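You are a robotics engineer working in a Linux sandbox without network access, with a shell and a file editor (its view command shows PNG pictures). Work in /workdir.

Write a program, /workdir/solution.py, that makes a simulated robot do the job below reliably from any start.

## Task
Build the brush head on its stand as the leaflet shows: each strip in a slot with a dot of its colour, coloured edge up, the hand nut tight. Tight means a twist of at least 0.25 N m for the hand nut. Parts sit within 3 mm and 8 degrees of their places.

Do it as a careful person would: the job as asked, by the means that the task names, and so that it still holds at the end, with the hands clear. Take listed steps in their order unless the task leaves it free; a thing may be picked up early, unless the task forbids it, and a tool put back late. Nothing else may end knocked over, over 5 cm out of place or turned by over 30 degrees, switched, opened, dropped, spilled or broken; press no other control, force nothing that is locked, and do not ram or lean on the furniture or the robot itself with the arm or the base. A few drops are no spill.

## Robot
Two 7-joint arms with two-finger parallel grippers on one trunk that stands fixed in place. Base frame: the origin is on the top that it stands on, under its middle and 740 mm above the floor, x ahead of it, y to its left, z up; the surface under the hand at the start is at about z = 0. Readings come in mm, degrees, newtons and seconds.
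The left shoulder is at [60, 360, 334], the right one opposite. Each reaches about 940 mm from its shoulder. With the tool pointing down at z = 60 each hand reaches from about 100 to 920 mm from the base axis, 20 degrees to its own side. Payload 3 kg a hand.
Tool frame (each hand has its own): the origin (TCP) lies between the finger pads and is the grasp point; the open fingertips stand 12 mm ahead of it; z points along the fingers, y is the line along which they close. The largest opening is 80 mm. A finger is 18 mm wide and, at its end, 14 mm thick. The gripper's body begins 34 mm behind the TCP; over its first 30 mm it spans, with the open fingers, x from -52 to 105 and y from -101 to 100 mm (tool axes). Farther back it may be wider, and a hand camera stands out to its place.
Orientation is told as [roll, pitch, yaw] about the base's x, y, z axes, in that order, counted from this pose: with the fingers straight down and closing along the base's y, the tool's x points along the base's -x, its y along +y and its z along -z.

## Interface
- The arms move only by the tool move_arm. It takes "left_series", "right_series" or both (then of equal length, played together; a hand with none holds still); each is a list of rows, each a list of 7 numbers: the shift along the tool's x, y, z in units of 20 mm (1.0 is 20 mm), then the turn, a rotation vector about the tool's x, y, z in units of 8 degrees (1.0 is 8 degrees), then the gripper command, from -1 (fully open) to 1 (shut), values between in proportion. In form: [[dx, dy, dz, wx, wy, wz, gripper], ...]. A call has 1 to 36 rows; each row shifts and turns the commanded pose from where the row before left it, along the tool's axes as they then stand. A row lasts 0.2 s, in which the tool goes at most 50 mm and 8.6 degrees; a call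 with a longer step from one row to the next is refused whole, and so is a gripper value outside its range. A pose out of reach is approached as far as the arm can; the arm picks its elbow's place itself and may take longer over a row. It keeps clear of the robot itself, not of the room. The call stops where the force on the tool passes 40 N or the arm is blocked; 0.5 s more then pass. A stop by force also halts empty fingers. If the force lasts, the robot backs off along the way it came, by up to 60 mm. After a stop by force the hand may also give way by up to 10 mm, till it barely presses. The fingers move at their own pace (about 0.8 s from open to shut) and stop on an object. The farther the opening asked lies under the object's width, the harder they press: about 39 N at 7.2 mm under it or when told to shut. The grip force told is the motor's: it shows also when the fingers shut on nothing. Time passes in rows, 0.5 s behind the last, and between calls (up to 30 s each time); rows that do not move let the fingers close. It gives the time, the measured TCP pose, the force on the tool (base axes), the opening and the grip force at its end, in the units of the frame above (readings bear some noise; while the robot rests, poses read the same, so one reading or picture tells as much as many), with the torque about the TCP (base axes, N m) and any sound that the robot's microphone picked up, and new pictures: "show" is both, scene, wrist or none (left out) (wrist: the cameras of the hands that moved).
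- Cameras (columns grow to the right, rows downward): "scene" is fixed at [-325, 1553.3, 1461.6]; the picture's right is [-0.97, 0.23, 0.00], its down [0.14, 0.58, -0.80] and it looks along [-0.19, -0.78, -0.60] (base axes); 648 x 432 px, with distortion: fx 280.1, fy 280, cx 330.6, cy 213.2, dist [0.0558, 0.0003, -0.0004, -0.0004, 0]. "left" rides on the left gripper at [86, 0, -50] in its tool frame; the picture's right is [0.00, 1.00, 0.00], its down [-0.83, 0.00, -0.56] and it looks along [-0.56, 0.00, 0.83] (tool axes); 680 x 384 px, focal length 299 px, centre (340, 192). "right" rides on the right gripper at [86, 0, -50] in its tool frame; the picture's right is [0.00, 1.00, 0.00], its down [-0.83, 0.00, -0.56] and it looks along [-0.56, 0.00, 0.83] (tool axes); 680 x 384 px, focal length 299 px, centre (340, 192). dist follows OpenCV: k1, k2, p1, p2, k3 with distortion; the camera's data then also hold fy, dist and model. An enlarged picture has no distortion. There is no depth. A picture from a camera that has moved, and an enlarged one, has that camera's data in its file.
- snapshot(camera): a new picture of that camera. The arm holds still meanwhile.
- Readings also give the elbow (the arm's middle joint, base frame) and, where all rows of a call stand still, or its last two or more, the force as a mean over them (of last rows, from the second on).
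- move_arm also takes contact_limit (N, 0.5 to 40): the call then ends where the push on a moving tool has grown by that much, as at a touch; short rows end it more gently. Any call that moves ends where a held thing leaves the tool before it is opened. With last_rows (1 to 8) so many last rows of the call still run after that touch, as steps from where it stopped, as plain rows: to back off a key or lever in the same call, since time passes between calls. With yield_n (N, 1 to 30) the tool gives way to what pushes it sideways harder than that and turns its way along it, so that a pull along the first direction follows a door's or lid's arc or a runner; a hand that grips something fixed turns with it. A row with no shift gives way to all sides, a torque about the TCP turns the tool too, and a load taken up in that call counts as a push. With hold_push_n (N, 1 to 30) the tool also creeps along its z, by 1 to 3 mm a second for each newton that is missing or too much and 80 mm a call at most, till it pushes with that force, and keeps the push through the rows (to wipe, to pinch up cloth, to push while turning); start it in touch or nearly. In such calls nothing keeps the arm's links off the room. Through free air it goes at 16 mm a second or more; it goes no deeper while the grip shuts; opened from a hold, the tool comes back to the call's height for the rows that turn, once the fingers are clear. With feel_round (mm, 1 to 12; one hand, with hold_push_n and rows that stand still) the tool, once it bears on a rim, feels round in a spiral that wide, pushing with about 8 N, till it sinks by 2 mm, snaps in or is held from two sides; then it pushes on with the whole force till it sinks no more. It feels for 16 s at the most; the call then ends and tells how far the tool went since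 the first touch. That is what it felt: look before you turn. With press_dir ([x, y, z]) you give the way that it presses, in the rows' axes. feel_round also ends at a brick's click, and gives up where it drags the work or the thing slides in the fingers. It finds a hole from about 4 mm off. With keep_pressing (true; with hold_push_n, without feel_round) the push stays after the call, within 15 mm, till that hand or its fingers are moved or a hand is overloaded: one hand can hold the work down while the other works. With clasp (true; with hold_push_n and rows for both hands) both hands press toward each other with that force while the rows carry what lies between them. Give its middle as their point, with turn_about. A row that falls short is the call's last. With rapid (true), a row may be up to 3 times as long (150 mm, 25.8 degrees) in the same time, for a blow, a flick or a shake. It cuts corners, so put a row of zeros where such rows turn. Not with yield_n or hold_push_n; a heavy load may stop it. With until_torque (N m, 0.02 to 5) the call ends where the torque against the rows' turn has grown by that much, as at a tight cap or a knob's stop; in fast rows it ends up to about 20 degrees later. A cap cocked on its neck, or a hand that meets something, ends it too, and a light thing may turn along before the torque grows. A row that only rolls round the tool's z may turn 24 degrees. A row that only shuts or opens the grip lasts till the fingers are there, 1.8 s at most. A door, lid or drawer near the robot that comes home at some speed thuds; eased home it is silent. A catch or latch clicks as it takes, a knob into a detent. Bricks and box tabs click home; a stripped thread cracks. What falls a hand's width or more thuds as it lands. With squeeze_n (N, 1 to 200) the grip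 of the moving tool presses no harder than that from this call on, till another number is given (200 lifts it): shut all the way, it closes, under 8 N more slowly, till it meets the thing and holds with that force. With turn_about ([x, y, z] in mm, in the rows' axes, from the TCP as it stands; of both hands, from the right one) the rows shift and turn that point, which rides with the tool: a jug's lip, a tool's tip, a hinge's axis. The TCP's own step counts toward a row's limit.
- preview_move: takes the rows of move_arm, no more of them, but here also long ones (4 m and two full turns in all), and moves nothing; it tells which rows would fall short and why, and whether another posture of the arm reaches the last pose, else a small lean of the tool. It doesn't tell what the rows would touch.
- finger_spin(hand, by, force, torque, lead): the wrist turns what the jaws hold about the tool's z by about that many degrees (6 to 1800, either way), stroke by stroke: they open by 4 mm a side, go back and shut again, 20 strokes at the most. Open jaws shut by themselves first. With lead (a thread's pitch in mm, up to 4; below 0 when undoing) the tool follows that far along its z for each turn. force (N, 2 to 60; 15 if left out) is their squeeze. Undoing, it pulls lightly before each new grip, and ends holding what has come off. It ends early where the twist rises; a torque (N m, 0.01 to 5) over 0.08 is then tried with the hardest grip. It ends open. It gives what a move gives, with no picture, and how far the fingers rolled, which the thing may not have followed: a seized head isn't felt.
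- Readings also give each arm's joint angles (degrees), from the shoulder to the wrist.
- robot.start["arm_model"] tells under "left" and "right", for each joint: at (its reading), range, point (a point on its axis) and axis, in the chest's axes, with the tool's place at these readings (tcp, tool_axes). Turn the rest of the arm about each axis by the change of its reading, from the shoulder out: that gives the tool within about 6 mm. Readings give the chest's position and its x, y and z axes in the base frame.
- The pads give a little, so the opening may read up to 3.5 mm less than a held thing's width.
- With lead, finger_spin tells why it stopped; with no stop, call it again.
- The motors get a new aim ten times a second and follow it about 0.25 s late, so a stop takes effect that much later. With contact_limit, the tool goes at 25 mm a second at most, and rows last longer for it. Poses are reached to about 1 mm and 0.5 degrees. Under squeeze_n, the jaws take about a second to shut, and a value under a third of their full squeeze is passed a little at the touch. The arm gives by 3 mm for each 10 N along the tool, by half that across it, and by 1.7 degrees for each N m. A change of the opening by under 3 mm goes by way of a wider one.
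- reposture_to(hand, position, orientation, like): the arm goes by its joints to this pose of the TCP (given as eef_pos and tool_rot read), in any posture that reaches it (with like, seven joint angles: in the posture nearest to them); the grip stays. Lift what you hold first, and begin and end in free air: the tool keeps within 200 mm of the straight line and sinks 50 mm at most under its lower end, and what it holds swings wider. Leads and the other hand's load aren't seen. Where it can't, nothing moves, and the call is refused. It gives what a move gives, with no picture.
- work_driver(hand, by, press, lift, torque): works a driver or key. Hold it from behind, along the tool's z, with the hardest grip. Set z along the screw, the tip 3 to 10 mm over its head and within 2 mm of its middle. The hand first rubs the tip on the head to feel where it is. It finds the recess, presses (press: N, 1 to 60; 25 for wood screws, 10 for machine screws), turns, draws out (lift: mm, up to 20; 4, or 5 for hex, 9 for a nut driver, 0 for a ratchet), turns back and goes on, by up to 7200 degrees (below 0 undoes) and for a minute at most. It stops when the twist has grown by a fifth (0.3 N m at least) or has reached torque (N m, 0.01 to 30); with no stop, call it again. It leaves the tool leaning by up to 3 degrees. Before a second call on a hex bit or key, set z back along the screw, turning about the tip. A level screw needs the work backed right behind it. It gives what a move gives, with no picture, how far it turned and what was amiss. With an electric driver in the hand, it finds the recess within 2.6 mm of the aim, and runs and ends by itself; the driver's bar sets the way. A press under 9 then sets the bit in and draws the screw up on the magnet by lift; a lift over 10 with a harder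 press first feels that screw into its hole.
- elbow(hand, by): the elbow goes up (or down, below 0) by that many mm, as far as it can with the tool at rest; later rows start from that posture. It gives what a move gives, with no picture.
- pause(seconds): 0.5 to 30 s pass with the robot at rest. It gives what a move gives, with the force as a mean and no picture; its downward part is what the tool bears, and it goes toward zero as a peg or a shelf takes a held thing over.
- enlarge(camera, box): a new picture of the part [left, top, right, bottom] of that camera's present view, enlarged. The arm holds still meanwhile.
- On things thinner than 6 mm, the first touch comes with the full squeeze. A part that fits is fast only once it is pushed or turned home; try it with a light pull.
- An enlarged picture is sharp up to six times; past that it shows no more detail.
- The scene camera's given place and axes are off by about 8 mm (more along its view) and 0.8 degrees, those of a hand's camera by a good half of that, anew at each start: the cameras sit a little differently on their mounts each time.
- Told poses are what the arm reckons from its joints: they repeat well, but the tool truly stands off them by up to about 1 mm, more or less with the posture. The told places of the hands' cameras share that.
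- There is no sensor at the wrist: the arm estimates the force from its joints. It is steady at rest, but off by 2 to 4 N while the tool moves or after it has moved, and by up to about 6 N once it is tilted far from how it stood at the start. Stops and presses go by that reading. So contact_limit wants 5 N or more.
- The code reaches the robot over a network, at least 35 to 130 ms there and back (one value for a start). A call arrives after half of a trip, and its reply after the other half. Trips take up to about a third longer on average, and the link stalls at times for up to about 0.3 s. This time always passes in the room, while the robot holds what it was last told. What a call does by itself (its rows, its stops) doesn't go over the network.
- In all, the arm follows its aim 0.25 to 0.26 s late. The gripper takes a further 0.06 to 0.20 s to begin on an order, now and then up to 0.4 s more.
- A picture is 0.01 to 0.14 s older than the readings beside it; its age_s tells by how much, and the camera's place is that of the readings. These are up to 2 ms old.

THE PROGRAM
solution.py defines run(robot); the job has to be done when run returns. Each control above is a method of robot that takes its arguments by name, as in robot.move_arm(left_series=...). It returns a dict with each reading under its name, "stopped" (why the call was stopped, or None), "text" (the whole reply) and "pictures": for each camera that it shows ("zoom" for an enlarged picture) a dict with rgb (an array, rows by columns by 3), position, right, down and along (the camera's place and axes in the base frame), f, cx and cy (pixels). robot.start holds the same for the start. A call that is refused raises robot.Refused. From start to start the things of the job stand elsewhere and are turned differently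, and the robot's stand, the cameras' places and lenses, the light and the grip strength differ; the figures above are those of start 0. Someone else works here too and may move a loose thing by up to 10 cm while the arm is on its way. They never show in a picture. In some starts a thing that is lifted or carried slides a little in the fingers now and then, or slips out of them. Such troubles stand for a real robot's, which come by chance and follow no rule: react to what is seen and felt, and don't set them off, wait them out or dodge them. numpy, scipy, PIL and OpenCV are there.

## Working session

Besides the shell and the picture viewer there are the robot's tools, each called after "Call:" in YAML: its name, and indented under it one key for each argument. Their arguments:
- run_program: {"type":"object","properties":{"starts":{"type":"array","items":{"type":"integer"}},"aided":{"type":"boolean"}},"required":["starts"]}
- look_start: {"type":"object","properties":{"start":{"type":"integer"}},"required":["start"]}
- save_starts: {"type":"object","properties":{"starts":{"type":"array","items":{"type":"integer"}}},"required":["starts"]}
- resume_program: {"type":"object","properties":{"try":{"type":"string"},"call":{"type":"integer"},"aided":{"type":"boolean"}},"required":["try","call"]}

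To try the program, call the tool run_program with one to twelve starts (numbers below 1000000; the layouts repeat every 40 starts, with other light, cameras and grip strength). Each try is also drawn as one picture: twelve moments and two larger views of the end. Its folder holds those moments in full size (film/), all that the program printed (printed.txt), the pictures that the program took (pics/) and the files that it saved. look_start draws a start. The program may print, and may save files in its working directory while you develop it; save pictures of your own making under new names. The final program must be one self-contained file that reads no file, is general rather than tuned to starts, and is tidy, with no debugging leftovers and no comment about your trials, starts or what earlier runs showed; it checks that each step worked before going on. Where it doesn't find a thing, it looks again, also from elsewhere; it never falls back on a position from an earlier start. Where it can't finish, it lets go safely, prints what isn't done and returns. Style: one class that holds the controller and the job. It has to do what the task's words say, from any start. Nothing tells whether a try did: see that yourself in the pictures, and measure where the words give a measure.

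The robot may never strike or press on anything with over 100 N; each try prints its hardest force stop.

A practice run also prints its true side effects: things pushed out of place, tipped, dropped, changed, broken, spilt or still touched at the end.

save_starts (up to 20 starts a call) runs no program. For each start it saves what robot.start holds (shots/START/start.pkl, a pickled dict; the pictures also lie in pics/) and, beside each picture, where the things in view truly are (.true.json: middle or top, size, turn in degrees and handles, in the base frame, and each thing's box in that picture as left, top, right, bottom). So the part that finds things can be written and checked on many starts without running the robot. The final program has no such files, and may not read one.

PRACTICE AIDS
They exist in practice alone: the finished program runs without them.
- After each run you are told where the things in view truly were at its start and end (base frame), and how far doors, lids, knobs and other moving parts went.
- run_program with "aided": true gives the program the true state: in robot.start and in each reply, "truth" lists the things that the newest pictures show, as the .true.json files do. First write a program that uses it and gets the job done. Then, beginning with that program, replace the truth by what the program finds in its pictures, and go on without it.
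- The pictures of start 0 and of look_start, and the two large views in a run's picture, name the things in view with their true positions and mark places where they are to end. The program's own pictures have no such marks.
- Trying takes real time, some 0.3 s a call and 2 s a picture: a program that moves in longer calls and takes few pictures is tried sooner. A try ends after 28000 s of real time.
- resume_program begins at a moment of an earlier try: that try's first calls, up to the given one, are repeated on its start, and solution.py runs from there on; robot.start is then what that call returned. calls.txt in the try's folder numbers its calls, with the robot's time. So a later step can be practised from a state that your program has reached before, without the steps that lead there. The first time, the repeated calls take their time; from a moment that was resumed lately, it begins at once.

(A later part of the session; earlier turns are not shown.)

```bash
cd /workdir && wc -l src/* && cat dev/build.sh && cat dev/hook.py
```

```text
  114 src/10_head.py
  397 src/20_motion.py
   71 src/30_camera.py
  205 src/40_fit.py
  344 src/50_find.py
  324 src/60_grasp.py
  270 src/70_job.py
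 1725 total
#!/bin/bash
# usage: dev/build.sh [dev [extra.py]]
cd /workdir
python3 - "$@" <<'PY'
import glob,sys
src='\n\n'.join(open(f).read().rstrip('\n') for f in sorted(glob.glob('src/*.py')))+'\n'
if len(sys.argv)>1:
    src+='\n\n'+open('dev/hook.py').read()
    for f in sys.argv[2:]: src+='\n\n'+open(f).read()
open('solution.py','w').write(src)
compile(src,'solution.py','exec')
PY
import time as _time, traceback as _tb, pickle as _pk, builtins as _bi
np.set_printoptions(precision=1, suppress=True, linewidth=200)
_K = {'end flange': 'flange', 'hand nut': 'nut', 'slotted hub': 'hub', 'spacer ring': 'ring', 'thick washer': 'washer',
      'red brush strip': 'red', 'blue brush strip': 'blue', 'dressing stand': 'stand'}
def _vec(p): return np.array([*p[:3, 3], *Rotation.from_matrix(p[:3, :3]).as_rotvec(degrees=True)])
def _fmt(v):
    if isinstance(v, Record):
        if hasattr(v, 'kind'): return '<%s %s t%.0f y%.0f s%.2f/%d>' % (v.kind, v.pose[:3, 3], tilt_of(v.pose), yaw_of(v.pose), v.share, v.seen)
        if hasattr(v, 'path'): return '<way %s c%.0f %s lean%.0f yaw%.0f>' % (v.hand, v.cost, v.path[-1][:3, 3], 180 - tilt_of(v.path[-1]), yaw_of(v.path[-1] @ DOWN))
        if hasattr(v, 'image'): return '<shot %s>' % getattr(v, 'n', '')
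        return '<rec>'
    if isinstance(v, np.ndarray): return str(v[:3, 3]) if v.shape == (4, 4) else str(v) if v.size < 8 else '<arr>'
    if isinstance(v, (list, tuple)): return '[%d: %s]' % (len(v), _fmt(v[0])) if len(v) > 3 else '(' + ','.join(map(_fmt, v)) + ')'
    if isinstance(v, float): return '%.2f' % v
    return str(v)
class DevJob(BrushHeadJob):
    def __init__(s, robot):
        s.log = open('log.txt', 'w'); s.depth = 0; s.truth = {}; s.nshot = 0; s.ncall = 0; s.last_truth = []
        class P:
            Refused = robot.Refused; start = robot.start
            def __getattr__(_, n):
                def f(**k):
                    s.ncall += 1
                    try: o = getattr(robot, n)(**k)
                    except robot.Refused as e: s.say('REFUSED', n, str(e)[:200]); raise
                    if o.get('truth'): s.last_truth = o['truth']
                    if n == 'preview_move':
                        if 'fall short' in o['text']: s.say('preview', o['text'][:200].replace('\n', ' '))
                    else:
                        snd = [l for l in o['text'].split('\n') if 'sound' in l or 'heard' in l]
                        if o.get('stopped') or snd:
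                            h = k.get('hand') or ('left' if 'left_series' in k else 'right')
                            s.say('  !', n, o.get('stopped'), snd, o[h + '_eef_pos'], o[h + '_force'], o[h + '_opening'])
                    return o
                return f
        super().__init__(P())
    def say(s, *a): _bi.print('%6.1f %4d' % (s.now['t'], s.ncall), ' ' * s.depth, *a, file=s.log, flush=True)
    def shot(s, hand, picture):
        r = super().shot(hand, picture); s.nshot += 1; r.n = s.nshot; r.truth = s.last_truth
        d = dict(vars(r)); d['image'] = np.asarray(picture['rgb'], np.uint8)
        d['state'] = dict(lens=s.lens, stand=s.stand, board=s.board, leaflet=s.leaflet, loose=s.loose, built=s.built, held=s.held, wood=s.wood,
                          parked=s.parked, builders=s.builders, now={k: v for k, v in s.now.items() if k not in ('pictures', 'arm_model', 'truth')})
        _pk.dump(d, open('s%03d.pkl' % r.n, 'wb'))
        return r
    def fit(s, shots, parts, reaches, also=()):
        super().fit(shots, parts, reaches, also)
        if len(shots) <= 2 and len(parts) == 1:
            p = parts[0]; near = [t for t in shots[0].truth if _K.get(t['name']) == p.kind]
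            c = p.pose[:3, 3] + (73 * Z if p.kind == 'stand' else 0)
            t = min(near, key=lambda t: np.linalg.norm(c - t['centre'])) if near else None
            s.say('fit', [x.n for x in shots], _fmt(p), 'd', _vec(inv(p.prior) @ p.pose), '' if t is None else 'err %s t%s' % (c - t['centre'], t.get('tilt')))
            s.fits.append(([x.n for x in shots], p.kind, p.pose.copy(), p.share))
    fits = []
def _traced(name):
    inner = getattr(DevJob, name)
    def f(s, *a, **k):
        t0 = _time.process_time(); quiet = name in _QUIET
        if not quiet: s.say('>', name, *map(_fmt, a))
        s.depth += 1
        try: r = inner(s, *a, **k)
        finally: s.depth -= 1
        extra = ''
        if name == 'look_in_hand' and s.held is not None: extra = _vec(DOWN @ s.held.in_hand)
        if name in ('holds', 'set_jaws'): extra = (s.now['left_opening'], s.now['right_opening'])
        if name == 'move': extra = (s.now[a[0] + '_eef_pos'], s.now[a[0] + '_force'])
        if name in ('holds', 'in_reach') and r or name == 'move' and r and not k: return r
        s.say('=' if quiet else '<', name, *(map(_fmt, a) if quiet else ()), '->', _fmt(r), extra, '(%.1fs)' % (_time.process_time() - t0))
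        return r
    setattr(DevJob, name, f)
_QUIET = 'plan_fetch plan_shift plan_mount plan_set_down go_look spot_kit spot_leaflet holds move enter stays_in_reach is_seen swing'.split()
for _n in _QUIET + ('find_kit calibrate survey clear_the_way do_step examine search pick look_again look_in_hand mount_held lower_onto '
                    'leave_on_stand check_seat find_on_stand set_down shift_part look_at_stand look_at_hub tighten withdraw').split() + globals().get('_MORE', []):
    if hasattr(DevJob, _n): _traced(_n)
def run(robot):
    job = DevJob(robot)
    _pk.dump({k: v for k, v in robot.start.items()}, open('start.pkl', 'wb'))
    try: job.run()
    except Exception: job.say(_tb.format_exc()); print(_tb.format_exc()[-600:])
    _pk.dump(job.fits, open('fits.pkl', 'wb'))
    print('t=%.0f calls=%d shots=%d cpu=%.0f' % (job.now['t'], job.ncall, job.nshot, _time.process_time()))
```

```bash
cd /workdir && cat src/10_head.py src/20_motion.py
```

```text
"""Builds the sanding brush head on its stand with two arms and their hand cameras.

Lengths are in mm and angles in degrees; poses are 4 x 4 matrices in the base frame.
"""
from types import SimpleNamespace as Record

import cv2
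import numpy as np
from scipy.spatial.transform import Rotation

HANDS = ("left", "right")
X, Y, Z = np.eye(3)
DOWN = np.diag([-1.0, 1.0, -1.0, 1.0])
PARKED = np.array([0.0, -30, 0, 80, 0, 80, 0])
CARRY_HEIGHT = 215.0
WOBBLE = (0.3, 0.3, 0.3, 0.04, 0.04, 0.04)

# The kit, from the leaflet and the parts' sizes. Radius and height of the round parts:
ROUND = {"ring": (16.0, 16.0), "flange": (28.0, 8.0), "hub": (29.0, 50.0), "washer": (15.0, 4.0), "nut": (20.0, 16.0)}
BORE = {"ring": 9.15, "flange": 9.1, "washer": 5.35, "nut": 5.4}
CHAMFER = {"ring": 0.17, "flange": 0.26, "washer": 0.08, "nut": 0.1}
DOT_RADIUS = 13.17
STRIP = np.array([58.0, 9.4, 49.5])
COLOURS = ("red", "blue")
STEPS = ("ring", "flange", "hub") + ("red",) * 4 + ("blue",) * 4 + ("flange", "ring", "washer", "nut")
NAMES = {"ring": "spacer ring", "flange": "end flange", "hub": "hub", "red": "red strip", "blue": "blue strip",
         "washer": "washer", "nut": "hand nut"}
THREAD_PITCH, TIGHT = 1.5, 0.5
# Heights over the underside of the stand:
PLATE, COLLAR, HUB_MIDDLE, SHOULDER, TIP = 18.0, 30.0, 79.2, 126.0, 146.0
BOARD_TOP, POST_TOP = 12.0, 20.0
GRID = 2.0
SLOT_RADIUS, LEAD_IN = 46.8, 0.7
MOST_LEAN = 53

# How many mm of its height the pads should cover on each part, best first.
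OVERLAPS = {"ring": (14, 11, 8), "flange": (6.4, 5.2, 9, 13), "hub": (24, 18, 12), "washer": (7.5, 6, 2.6), "nut": (12, 9.5, 7),
            "red": (19, 14.5, 10.5, 7.8), "blue": (19, 14.5, 10.5, 7.8)}
# How far a part may lean in the fingers and still be mounted without a new grip.
MOST_PITCH = {"ring": 24, "flange": 16, "hub": 16, "washer": 24, "nut": 4, "red": 40, "blue": 40}
# Offsets along the seat's x and y for further tries when a part doesn't go on.
NUDGES = ((0, 0), (0.8, 0), (-0.8, 0), (0, 0.9), (0, -0.9), (1.6, 0), (-1.6, 0), (0.8, 0.9), (0.8, -0.9))


def shift(x=0.0, y=0.0, z=0.0):
    pose = np.eye(4)
    pose[:3, 3] = x, y, z
    return pose


def turn(axis, angle):
    pose = np.eye(4)
    pose[:3, :3] = Rotation.from_rotvec(np.multiply(axis, angle), degrees=True).as_matrix()
    return pose


def apply(pose, points):
    return points @ np.swapaxes(pose[..., :3, :3], -1, -2) + pose[..., None, :3, 3]


def unit(vectors):
    return vectors / np.maximum(np.linalg.norm(vectors, axis=-1, keepdims=True), 1e-9)


def tilt_of(pose):
    return np.degrees(np.arccos(np.clip(pose[..., 2, 2], -1, 1)))


def yaw_of(pose):
    return np.degrees(np.arctan2(pose[..., 1, 0], pose[..., 0, 0]))


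def ramp(values, start, end):
    return np.clip((values - start) / (end - start), 0, 1)


def wrap(angle, period=360.0):
    return (angle + period / 2) % period - period / 2


def estimate(pose, sigma, kind=None):
    """An uncertain pose, with the spread of its shifts and turns along its own axes."""
    return Record(kind=kind, pose=pose, prior=pose, sigma=np.array(sigma, float), share=0.0, seen=0)


inv = np.linalg.inv


class BrushHeadJob:
    """The controller of both arms and the job that they do."""

    def __init__(self, robot):
        self.robot = robot
        self.now = robot.start
        self.arm = {hand: self.read_arm_model(hand) for hand in HANDS}
        self.aim = {hand: self.tcp(hand) for hand in HANDS}
        self.jaw = {hand: 80.0 for hand in HANDS}
        self.lens = {hand: estimate(np.eye(4), (5, 5, 5, 0.8, 0.8, 0.8)) for hand in HANDS}
        self.mount = {hand: inv(self.tcp(hand)) @ self.told_camera(self.now["pictures"][hand]) for hand in HANDS}
        self.frame = np.shape(self.now["pictures"]["left"]["rgb"])[:2]
        self.focal = self.now["pictures"]["left"]["f"]
        self.wood = {}
        self.parked = set()
        self.builders = HANDS
        self.held = None
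        self.board = None
        self.leaflet = None
        self.stand = None
        self.loose = []
        self.built = []
        self.setbacks = []
        self.last_seen = None
        self.outlines = {}

    # ------------------------------------------------------------------ kinematics

    def read_arm_model(self, hand):
        model, chest = self.now["arm_model"][hand], np.array(self.now["chest position"])
        axes = unit(np.array(model["axis"]))
        tool = shift(*(np.array(model["tcp"]) + chest))
        tool[:3, :3] = Rotation.from_matrix(np.array(model["tool_axes"]).T).as_matrix()
        low, high = np.array(model["range"]).T
        points = np.array(model["point"]) + chest
        return Record(at=np.array(model["at"]), low=low, high=high, points=points, shoulder=points[0], axes=axes,
                      cross=np.array([np.cross(np.eye(3), axis) for axis in axes]), tool=tool)

    def forward(self, hand, joints):
        """Tool poses, and a point and the direction of each joint's axis, for rows of joint angles."""
        arm = self.arm[hand]
        angles = np.radians(joints - arm.at)[..., None, None]
        turns = np.eye(3) + np.sin(angles) * arm.cross + (1 - np.cos(angles)) * (arm.cross @ arm.cross)
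        link = np.tile(np.eye(4), (len(joints), 1, 1))
        points, axes = [], []
        for i in range(7):
            points.append(link[:, :3, :3] @ arm.points[i] + link[:, :3, 3])
            axes.append(link[:, :3, :3] @ arm.axes[i])
            link[:, :3, :3] = link[:, :3, :3] @ turns[:, i]
            link[:, :3, 3] = points[-1] - link[:, :3, :3] @ arm.points[i]
        return link @ arm.tool, np.stack(points, 1), np.stack(axes, 1)

    def inverse(self, hand, poses, joints, rounds=16):
        """Damped least squares from the given postures; gives the postures and which of them reach their pose."""
        low, high = self.arm[hand].low + 2.5, self.arm[hand].high - [2.5, 2.5, 2.5, 0.8, 2.5, 2.5, 2.5]
        for _ in range(rounds):
            tool, points, axes = self.forward(hand, joints)
            twist = Rotation.from_matrix(poses[:, :3, :3] @ tool[:, :3, :3].transpose(0, 2, 1)).as_rotvec()
            error = np.hstack([(poses[:, :3, 3] - tool[:, :3, 3]) / 300, twist])
            reached = np.linalg.norm(error, axis=1) < 0.002
            if reached.all():
                break
            jacobian = np.concatenate([np.cross(axes, tool[:, None, :3, 3] - points) / 300, axes], 2)
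            weighted = jacobian * np.clip(np.minimum(joints - low, high - joints) / 4, 0.03, 1)[..., None]
            gain = np.linalg.solve(jacobian.transpose(0, 2, 1) @ weighted + 1e-4 * np.eye(6), error[..., None])
            step = np.degrees((weighted @ gain)[..., 0])
            joints = np.clip(joints + step * np.minimum(1, 25 / (np.abs(step).max(1, keepdims=True) + 1e-9)), low, high)
        return joints, reached

    def first_postures(self, hand, poses, swivel):
        """Guesses with the arm pointing at each pose, the elbow swung aside by swivel and the wrist rolled to fit."""
        arm = self.arm[hand]
        wrist = poses[:, :3, 3] - 200 * poses[:, :3, 2] - arm.shoulder
        bearing = np.degrees(np.arctan2(wrist[:, 1], wrist[:, 0])) * np.sign(arm.axes[0, 2])
        far = np.clip((np.hypot(wrist[:, 0], wrist[:, 1]) - 300) / 450, 0, 1)
        joints = np.outer(1 - far, [0, -20, 0, 160, 0, 45, 0]) + np.outer(far, [0, 45, 0, 70, 0, 65, 0])
        joints[:, 0] = bearing + swivel * np.where(joints[:, 1] > 0, 0.7, 0.9)
        joints[:, 2] = -swivel
        tool, _, axes = self.forward(hand, joints)
        across = np.cross(tool[:, :3, 1], poses[:, :3, 1])
        roll = np.degrees(np.arctan2((across * axes[:, 6]).sum(1), (tool[:, :3, 1] * poses[:, :3, 1]).sum(1)))
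        middle = (arm.low[6] + arm.high[6]) / 2
        joints[:, 6] = middle + wrap(roll - middle)
        return np.clip(joints, arm.low + 5, arm.high - 5)

    # ------------------------------------------------------------------ solids and clearance

    @staticmethod
    def solid(pose, half_x, half_y, half_z, radius=0.0):
        """A box about the pose whose upright edges are rounded outward by radius: a cylinder if it has no width."""
        return Record(pose=pose, back=inv(pose), half=np.array([half_x, half_y, half_z]), radius=radius)

    @staticmethod
    def gap(points, solids):
        """Signed distance from each point to the nearest solid."""
        nearest = np.full(points.shape[:-1], 1e3, np.float32)
        for solid in solids:
            local = points @ solid.back[:3, :3].T.astype(np.float32) + solid.back[:3, 3].astype(np.float32)
            x, y, z = np.moveaxis(np.abs(local) - solid.half.astype(np.float32), -1, 0)
            side = np.hypot(np.maximum(x, 0), np.maximum(y, 0)) + np.minimum(np.maximum(x, y), 0) - solid.radius
            nearest = np.minimum(nearest, np.hypot(np.maximum(side, 0), np.maximum(z, 0))
                                 + np.minimum(np.maximum(side, z), 0))
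        return nearest

    def part_solids(self, kind, pose):
        if kind in COLOURS:
            return [self.solid(pose, *STRIP / 2)]
        if kind == "stand":
            return [self.solid(pose @ shift(z=COLLAR / 2), 0, 0, COLLAR / 2, 22),
                    self.solid(pose @ shift(z=SHOULDER / 2), 6, 6, SHOULDER / 2),
                    self.solid(pose @ shift(z=TIP / 2), 0, 0, TIP / 2, 5)]
        return [self.solid(pose, 0, 0, ROUND[kind][1] / 2, ROUND[kind][0])]

    def rack_pose(self, colour, index):
        """Where a strip stands in its rack on the kit board."""
        return self.board @ shift(44 * index - 22, 160 if colour == "red" else -160, BOARD_TOP + STRIP[2] / 2) @ turn(Z, -90)

    def ground(self):
        """The bench, the kit board and the stand's plate."""
        bench = self.solid(shift(300, 0, -50), 1000, 2000, 50)
        return [bench] if self.board is None else [bench, self.solid(self.board, 130, 290, BOARD_TOP), self.plate()]

    def plate(self):
        return self.solid(self.stand.pose @ shift(z=PLATE / 2), 65, 65, PLATE / 2)

    def racks(self):
        return [self.solid(self.rack_pose(colour, i) @ shift(z=-STRIP[2] / 2), 30, 11, 10) for colour in COLOURS for i in range(4)]

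    def post(self):
        return self.solid(self.board @ shift(-90, 45), 0, 0, POST_TOP, 9)

    def leaflet_solid(self):
        """The leaning leaflet; as long as it isn't found, a wall where it could stand."""
        if self.leaflet is None:
            return self.solid(self.board @ shift(155) @ turn(Y, 27) @ shift(150, 0, 148), 150, 300, 152)
        return self.solid(self.leaflet @ turn(Y, 27) @ shift(150, 0, 148), 150, 222, 152)

    def fixtures(self):
        """The racks, the washer's post, the leaflet, the wall and the things of the neighbouring job."""
        if self.board is None:
            return [self.solid(shift(700), 250, 2000, 270), self.solid(shift(300), 200, 2000, 160),
                    self.solid(shift(1185), 500, 2000, 2000)]
        return self.racks() + [
            self.solid(self.board @ shift(895), 500, 2000, 2000),
            self.leaflet_solid(), self.solid(self.board @ shift(-90, 45, BOARD_TOP), 20, 20, 2), self.post(),
            self.solid(self.board @ shift(-25, -620), 102, 297, 19),
            self.solid(self.board @ shift(130, -615), 16, 302, 63),
            self.solid(self.board @ shift(300, -900), 150, 300, 280)]

    def things(self, without=()):
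        """The solids of the spindle and of all known parts."""
        parts = [part for part in [self.stand] + self.loose + self.built
                 if part is not None and part is not self.held and not any(part is other for other in without)]
        return [solid for part in parts for solid in self.part_solids(part.kind, part.pose)]

    def column(self, hand, radius=99):
        """The room that has to be left round the foot and the column of an arm."""
        foot = shift(*self.arm[hand].shoulder[:2])
        return [self.solid(foot @ shift(-25), 25, 0, 150, radius), self.solid(foot, 0, 0, 400, 66)]

    def trunk(self):
        return [self.solid(shift(-60), 0, 0, 1100, 64), self.solid(shift(-60), 0, 0, 40, 85)]

    def body(self, hand=None):
        """The robot's fixed parts, which a hand has to keep clear of; it may come nearer to its own arm's foot."""
        return self.trunk() + [solid for one in HANDS for solid in self.column(one, 87 if one == hand else 99)]

    @staticmethod
    def box_points(low, high, spacing):
        """Points on the faces of a box."""
        axes = [np.linspace(a, b, int(np.ceil((b - a) / spacing)) + 1) for a, b in zip(low, high)]
        grid = np.stack(np.meshgrid(*axes), -1).reshape(-1, 3)
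        return grid[(np.isclose(grid, low) | np.isclose(grid, high)).any(1)]

    def finger_points(self, opening):
        finger = np.vstack([self.box_points((-9, 0, -6), (9, 14, 12), 5),
                            self.box_points((-10, 9, -16), (10, 20, -14), 7),
                            self.box_points((-11, 14, -34), (11, 26, -22), 8)]) + Y * opening / 2
        return np.vstack([finger, finger * [1, -1, 1]])

    def palm_points(self):
        return np.vstack([self.box_points((-21, -100, -34), (21, 100, -34), 9),
                          self.box_points((-28, -103, -100), (28, 103, -48), 20),
                          self.box_points((-54, -18, -86), (-31, 18, -48), 10),
                          self.box_points((68, -16, -86), (107, 16, -49), 12),
                          self.box_points((30, -6, -100), (68, 6, -72), 14)])

    def part_points(self, kind, pose):
        """Points on the surface of a part."""
        solid = self.part_solids(kind, pose)[0]
        half = solid.half + [solid.radius, solid.radius, 0]
        points = self.box_points(-half, half, 8)
        if solid.radius:
            points[:, :2] /= np.maximum(1, np.hypot(points[:, 0], points[:, 1]) / solid.radius)[:, None]
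        return apply(solid.pose, points)

    def link_gap(self, hand, joints):
        """How far the links of the arm stay from the room, the trunk, its own column and the other arm."""
        tool, points, _ = self.forward(hand, joints)
        elbow, wrist, roll = points[:, 3:4], points[:, 4:5], points[:, 6:7]
        along = np.linspace(0, 1, 7)[:, None]
        links = np.concatenate([elbow + (wrist - elbow) * along, roll, (roll + points[:, 5:6]) / 2], 1)
        others = self.fixtures() + self.things() + self.trunk() + self.column(self.other(hand))
        shoulder = self.arm[self.other(hand)].shoulder
        palm = np.abs(apply(tool, np.outer(np.linspace(-70, 70, 5), Y) - 70 * Z) - shoulder)
        housing = apply(tool, -225 * Z[None])
        return np.min([self.gap(np.hstack([links, housing]), others).min(1) - 58,
                       self.gap(links[:, 2:], self.column(hand)).min(1) - 52,
                       np.linalg.norm(links - shoulder, axis=2).min(1) - 198,
                       np.linalg.norm(np.maximum(palm - 62 * Y, 0), axis=2).min(1) - 130], 0)

    def hand_cost(self, hand, poses, opening, target=None, leeway=0.0):
        """The cost of tool poses by how close the hand comes to things; infinite where it could touch."""
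        shape = poses.shape[:-2]
        poses = poses.reshape(-1, 4, 4).astype(np.float32)
        fingers = apply(poses, self.finger_points(opening).astype(np.float32))
        palm = apply(poses, self.palm_points().astype(np.float32))
        centres = poses[:, :3, 3]

        def least(points, solids, reach):
            return self.gap(points, [s for s in solids if self.gap(centres, [s]).min() < reach]).min(1)

        margins = [(least(fingers, self.ground(), 80), 1.2, 1.5),
                   (least(fingers, self.fixtures() + self.things([target]), 90) + leeway, 1.5, 6.0),
                   (least(palm, self.fixtures() + self.things() + self.ground(), 170) + leeway, 2.0, 8.0),
                   (least(palm, self.body(hand), 170) + leeway, 0.0, 15.0)]
        cost = sum(np.where(gap < need, np.inf, 12 * np.clip((wish - gap) / wish, 0, 1) ** 2) for gap, need, wish in margins)
        return cost.reshape(shape)

    def setback_cost(self, hand, paths):
        """The cost of paths that pass poses where this hand has failed before."""
        cost = np.zeros(len(paths))
        for pose in (pose for who, pose in self.setbacks if who == hand):
            offsets = inv(pose) @ paths
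            alike = (np.linalg.norm(offsets[..., :3, 3], axis=-1) < 20) & (np.trace(offsets, axis1=-2, axis2=-1) > 3.88)
            cost += 25 * alike.any(1)
        return cost

    def arm_cost(self, hand, paths):
        """The cost of the best posture that follows each path, and that posture at the path's first pose."""
        arm = self.arm[hand]
        best, first = np.full(len(paths), np.inf), np.zeros((len(paths), 7))
        for swivel in (0, 30, -30, 60, -60):
            rows = np.flatnonzero(best > 8 + 0.3 * max(abs(swivel) - 30, 0))
            if not len(rows):
                break
            joints = self.first_postures(hand, paths[rows, -1], swivel)
            cost = np.zeros(len(rows))
            for k in reversed(range(paths.shape[1])):
                joints, reached = self.inverse(hand, paths[rows, k], joints)
                slack = np.minimum(joints - arm.low, arm.high - joints)
                slack[:, 3] = np.minimum(slack[:, 3], joints[:, 3] - 32)
                room = self.link_gap(hand, joints)
                here = (12 * (np.clip(1 - slack / 16, 0, None) ** 2).sum(1) + 10 * np.clip(1 - room / 25, 0, 1)
                        + 0.05 * np.abs(joints[:, 4]))
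                cost = np.maximum(cost, np.where(reached & (room > 0), here, np.inf))
            cost += 0.1 * abs(swivel)
            better = cost < best[rows]
            best[rows[better]], first[rows[better]] = cost[better], joints[better]
        return best + self.setback_cost(hand, paths), first

    def plan(self, hand, paths, costs, opening, target=None, enough=4):
        """The cheapest ways to follow one of the paths (rows of tool poses), best first."""
        paths, costs, ways = np.asarray(paths), np.asarray(costs, float), []
        order = np.argsort(costs, kind="stable")
        for begin in range(0, len(order), 150):
            rows = order[begin:begin + 150]
            if len(ways) >= enough and ways[enough // 2].cost <= costs[rows[0]] + 2:
                break
            near = self.hand_cost(hand, paths[rows, -1], opening, target)
            rows, near = rows[np.isfinite(near)], near[np.isfinite(near)]
            if len(rows):
                arm, joints = self.arm_cost(hand, paths[rows])
                ways += [Record(hand=hand, index=row, path=paths[row], joints=joints[i], cost=costs[row] + near[i] + arm[i],
                                checked=False) for i, row in enumerate(rows) if np.isfinite(arm[i])]
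            ways.sort(key=lambda way: way.cost)
            ways = self.with_free_course(ways, opening, target, enough)
        return ways[:enough]

    def with_free_course(self, ways, opening, target, enough):
        """Drops the leading ways on which the hand would touch something before their last pose."""
        kept = []
        for i, way in enumerate(ways):
            if len(kept) == enough:
                return kept + ways[i:]
            if not way.checked:
                course = [pose for a, b in zip(way.path, way.path[1:]) for pose in self.between(a, b, 14)[:-1]]
                way.checked = not course or np.isfinite(self.hand_cost(way.hand, np.array(course), opening, target)).all()
            if way.checked:
                kept.append(way)
        return kept

    @staticmethod
    def between(start, end, step):
        """Poses along the straight way from start to end, without the start."""
        twist = Rotation.from_matrix(start[:3, :3].T @ end[:3, :3]).as_rotvec(degrees=True)
        move = end[:3, 3] - start[:3, 3]
        count = int(np.ceil(max(np.linalg.norm(move) / step, np.linalg.norm(twist) / 8, 0.5)))
        return [shift(*move * k / count) @ start @ turn(twist, k / count) for k in range(1, count + 1)]

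    # ------------------------------------------------------------------ motion

    @staticmethod
    def other(hand):
        return HANDS[1 - HANDS.index(hand)]

    def tcp(self, hand):
        pose = shift(*self.now[hand + "_eef_pos"])
        pose[:3, :3] = Rotation.from_euler("xyz", self.now[hand + "_tool_rot"], degrees=True).as_matrix()
        return pose @ DOWN

    def joints(self, hand):
        return np.array(self.now[hand + "_joint angles"], float)

    def rows(self, hand, poses):
        """The rows of move_arm that lead from the commanded pose through the poses."""
        rows, last = [], self.aim[hand]
        for pose in poses:
            step = inv(last) @ pose
            twist = Rotation.from_matrix(step[:3, :3]).as_rotvec(degrees=True)
            rows.append([float(value) for value in (*step[:3, 3] / 20, *twist / 8, 1 - self.jaw[hand] / 40)])
            last = pose
        return rows

    def move(self, hand, target, step=35.0, **options):
        """Moves the tool straight to the target; tells whether it got there without a stop."""
        self.parked.discard(hand)
        poses = self.between(self.aim[hand], target, step)
        for begin in range(0, len(poses), 36):
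            batch, start = poses[begin:begin + 36], self.aim[hand]
            self.now = self.robot.move_arm(**{hand + "_series": self.rows(hand, batch)}, **options)
            here, stop = self.tcp(hand), self.now["stopped"]
            if stop and "on the row's line" in stop:
                way = batch[-1][:3, 3] - start[:3, 3]
                share = np.clip((here[:3, 3] - start[:3, 3]) @ way / max(way @ way, 1e-9), 0, 1)
                self.aim[hand] = shift(*start[:3, 3] + share * way - batch[-1][:3, 3]) @ batch[int(share * (len(batch) - 1))]
                self.aim[hand][:3, 3] = start[:3, 3] + share * way
                return False
            if stop or np.linalg.norm(here[:3, 3] - batch[-1][:3, 3]) > 6:
                self.aim[hand] = here
                return False
            self.aim[hand] = batch[-1]
        return True

    def set_jaws(self, hand, opening):
        self.jaw[hand] = float(np.clip(opening, 0, 80))
        self.now = self.robot.move_arm(**{hand + "_series": self.rows(hand, [self.aim[hand]])})

    def spin(self, hand, sense, torque):
        """Spins the nut down (1) or up (-1) its thread till something stops it; gives the reason."""
        for _ in range(3):
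            self.now = self.robot.finger_spin(hand=hand, by=1200 * sense, force=15, torque=torque, lead=THREAD_PITCH * sense)
            self.aim[hand], self.jaw[hand] = self.tcp(hand), self.now[hand + "_opening"]
            if self.now["stopped"]:
                break
        return self.now["stopped"] or ""

    def in_reach(self, hand, poses):
        """Asks the robot whether the arm can follow the poses from where it stands."""
        return "fall short" not in self.robot.preview_move(**{hand + "_series": self.rows(hand, poses)})["text"]

    def reposture(self, hand, joints, pose=None):
        pose = self.forward(hand, joints[None])[0][0] if pose is None else pose
        angles = Rotation.from_matrix((pose @ DOWN)[:3, :3]).as_euler("xyz", degrees=True)
        try:
            self.now = self.robot.reposture_to(hand=hand, position=pose[:3, 3].tolist(), orientation=angles.tolist(),
                                               like=joints.tolist())
        except self.robot.Refused:
            return False
        self.parked.discard(hand)
        arrived = not self.now["stopped"] and np.linalg.norm(self.tcp(hand)[:3, 3] - pose[:3, 3]) < 4
        self.aim[hand] = pose if arrived else self.tcp(hand)
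        return arrived

    def sweep_is_free(self, hand, start, end):
        """Whether the arm and its load stay clear of the room while the joints go evenly from start to end."""
        postures = np.linspace(start, end, 20)
        poses, links = self.forward(hand, postures)[0], self.link_gap(hand, postures)
        points = [self.finger_points(self.jaw[hand])[::4], self.palm_points()[::2]]
        if self.held is not None and self.held.hand == hand:
            points.append(self.part_points(self.held.kind, self.held.in_hand))
        gaps = self.gap(apply(poses, np.vstack(points)), self.ground() + self.fixtures() + self.things()).min(1)
        return gaps.min() > min(20.0, gaps[0] - 3, gaps[-1] - 3) and links.min() > min(0.0, links[0], links[-1]) - 3

    def swing(self, hand, joints, pose=None):
        """Goes by the joints to a posture, over a raised posture if the direct way is barred."""
        start = self.joints(hand)
        if self.sweep_is_free(hand, start, joints) and self.reposture(hand, joints, pose):
            return True
        for share in (0.25, 0.5, 0.8):
            start = self.joints(hand)
            over = (start + joints) / 2
            over[1:6] += share * (PARKED - over)[1:6]
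            if self.sweep_is_free(hand, start, over) and self.sweep_is_free(hand, over, joints):
                return self.reposture(hand, over) and self.reposture(hand, joints, pose)
        return False

    def rise(self, hand, height=CARRY_HEIGHT):
        """Lifts the tool to the height, backing out along its fingers if it cannot go straight up."""
        here = self.aim[hand]
        lift = height - here[2, 3]
        if lift < 3:
            return
        ways = [shift(z=lift) @ here, here @ shift(z=lift / min(here[2, 2], -0.5))]
        self.move(hand, next((way for way in ways if self.in_reach(hand, [way])), ways[0]))

    def park(self, hand):
        if hand not in self.parked:
            self.rise(hand)
            if not (self.swing(hand, PARKED) or self.swing(hand, PARKED)):
                raise RuntimeError(f"the {hand} arm cannot get out of the way")
            self.parked.add(hand)

    def enter(self, way):
        """Brings the arm to the first pose of a planned way; tells whether it can follow the rest."""
        self.park(self.other(way.hand))
        self.rise(way.hand, min(CARRY_HEIGHT, way.path[0][2, 3]))
        if self.swing(way.hand, way.joints, way.path[0]) and (len(way.path) == 1 or self.in_reach(way.hand, way.path[1:])):
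            return True
        if not self.now["stopped"] or "left the tool" not in self.now["stopped"]:
            self.setbacks.append((way.hand, way.path[0]))
        return False
```

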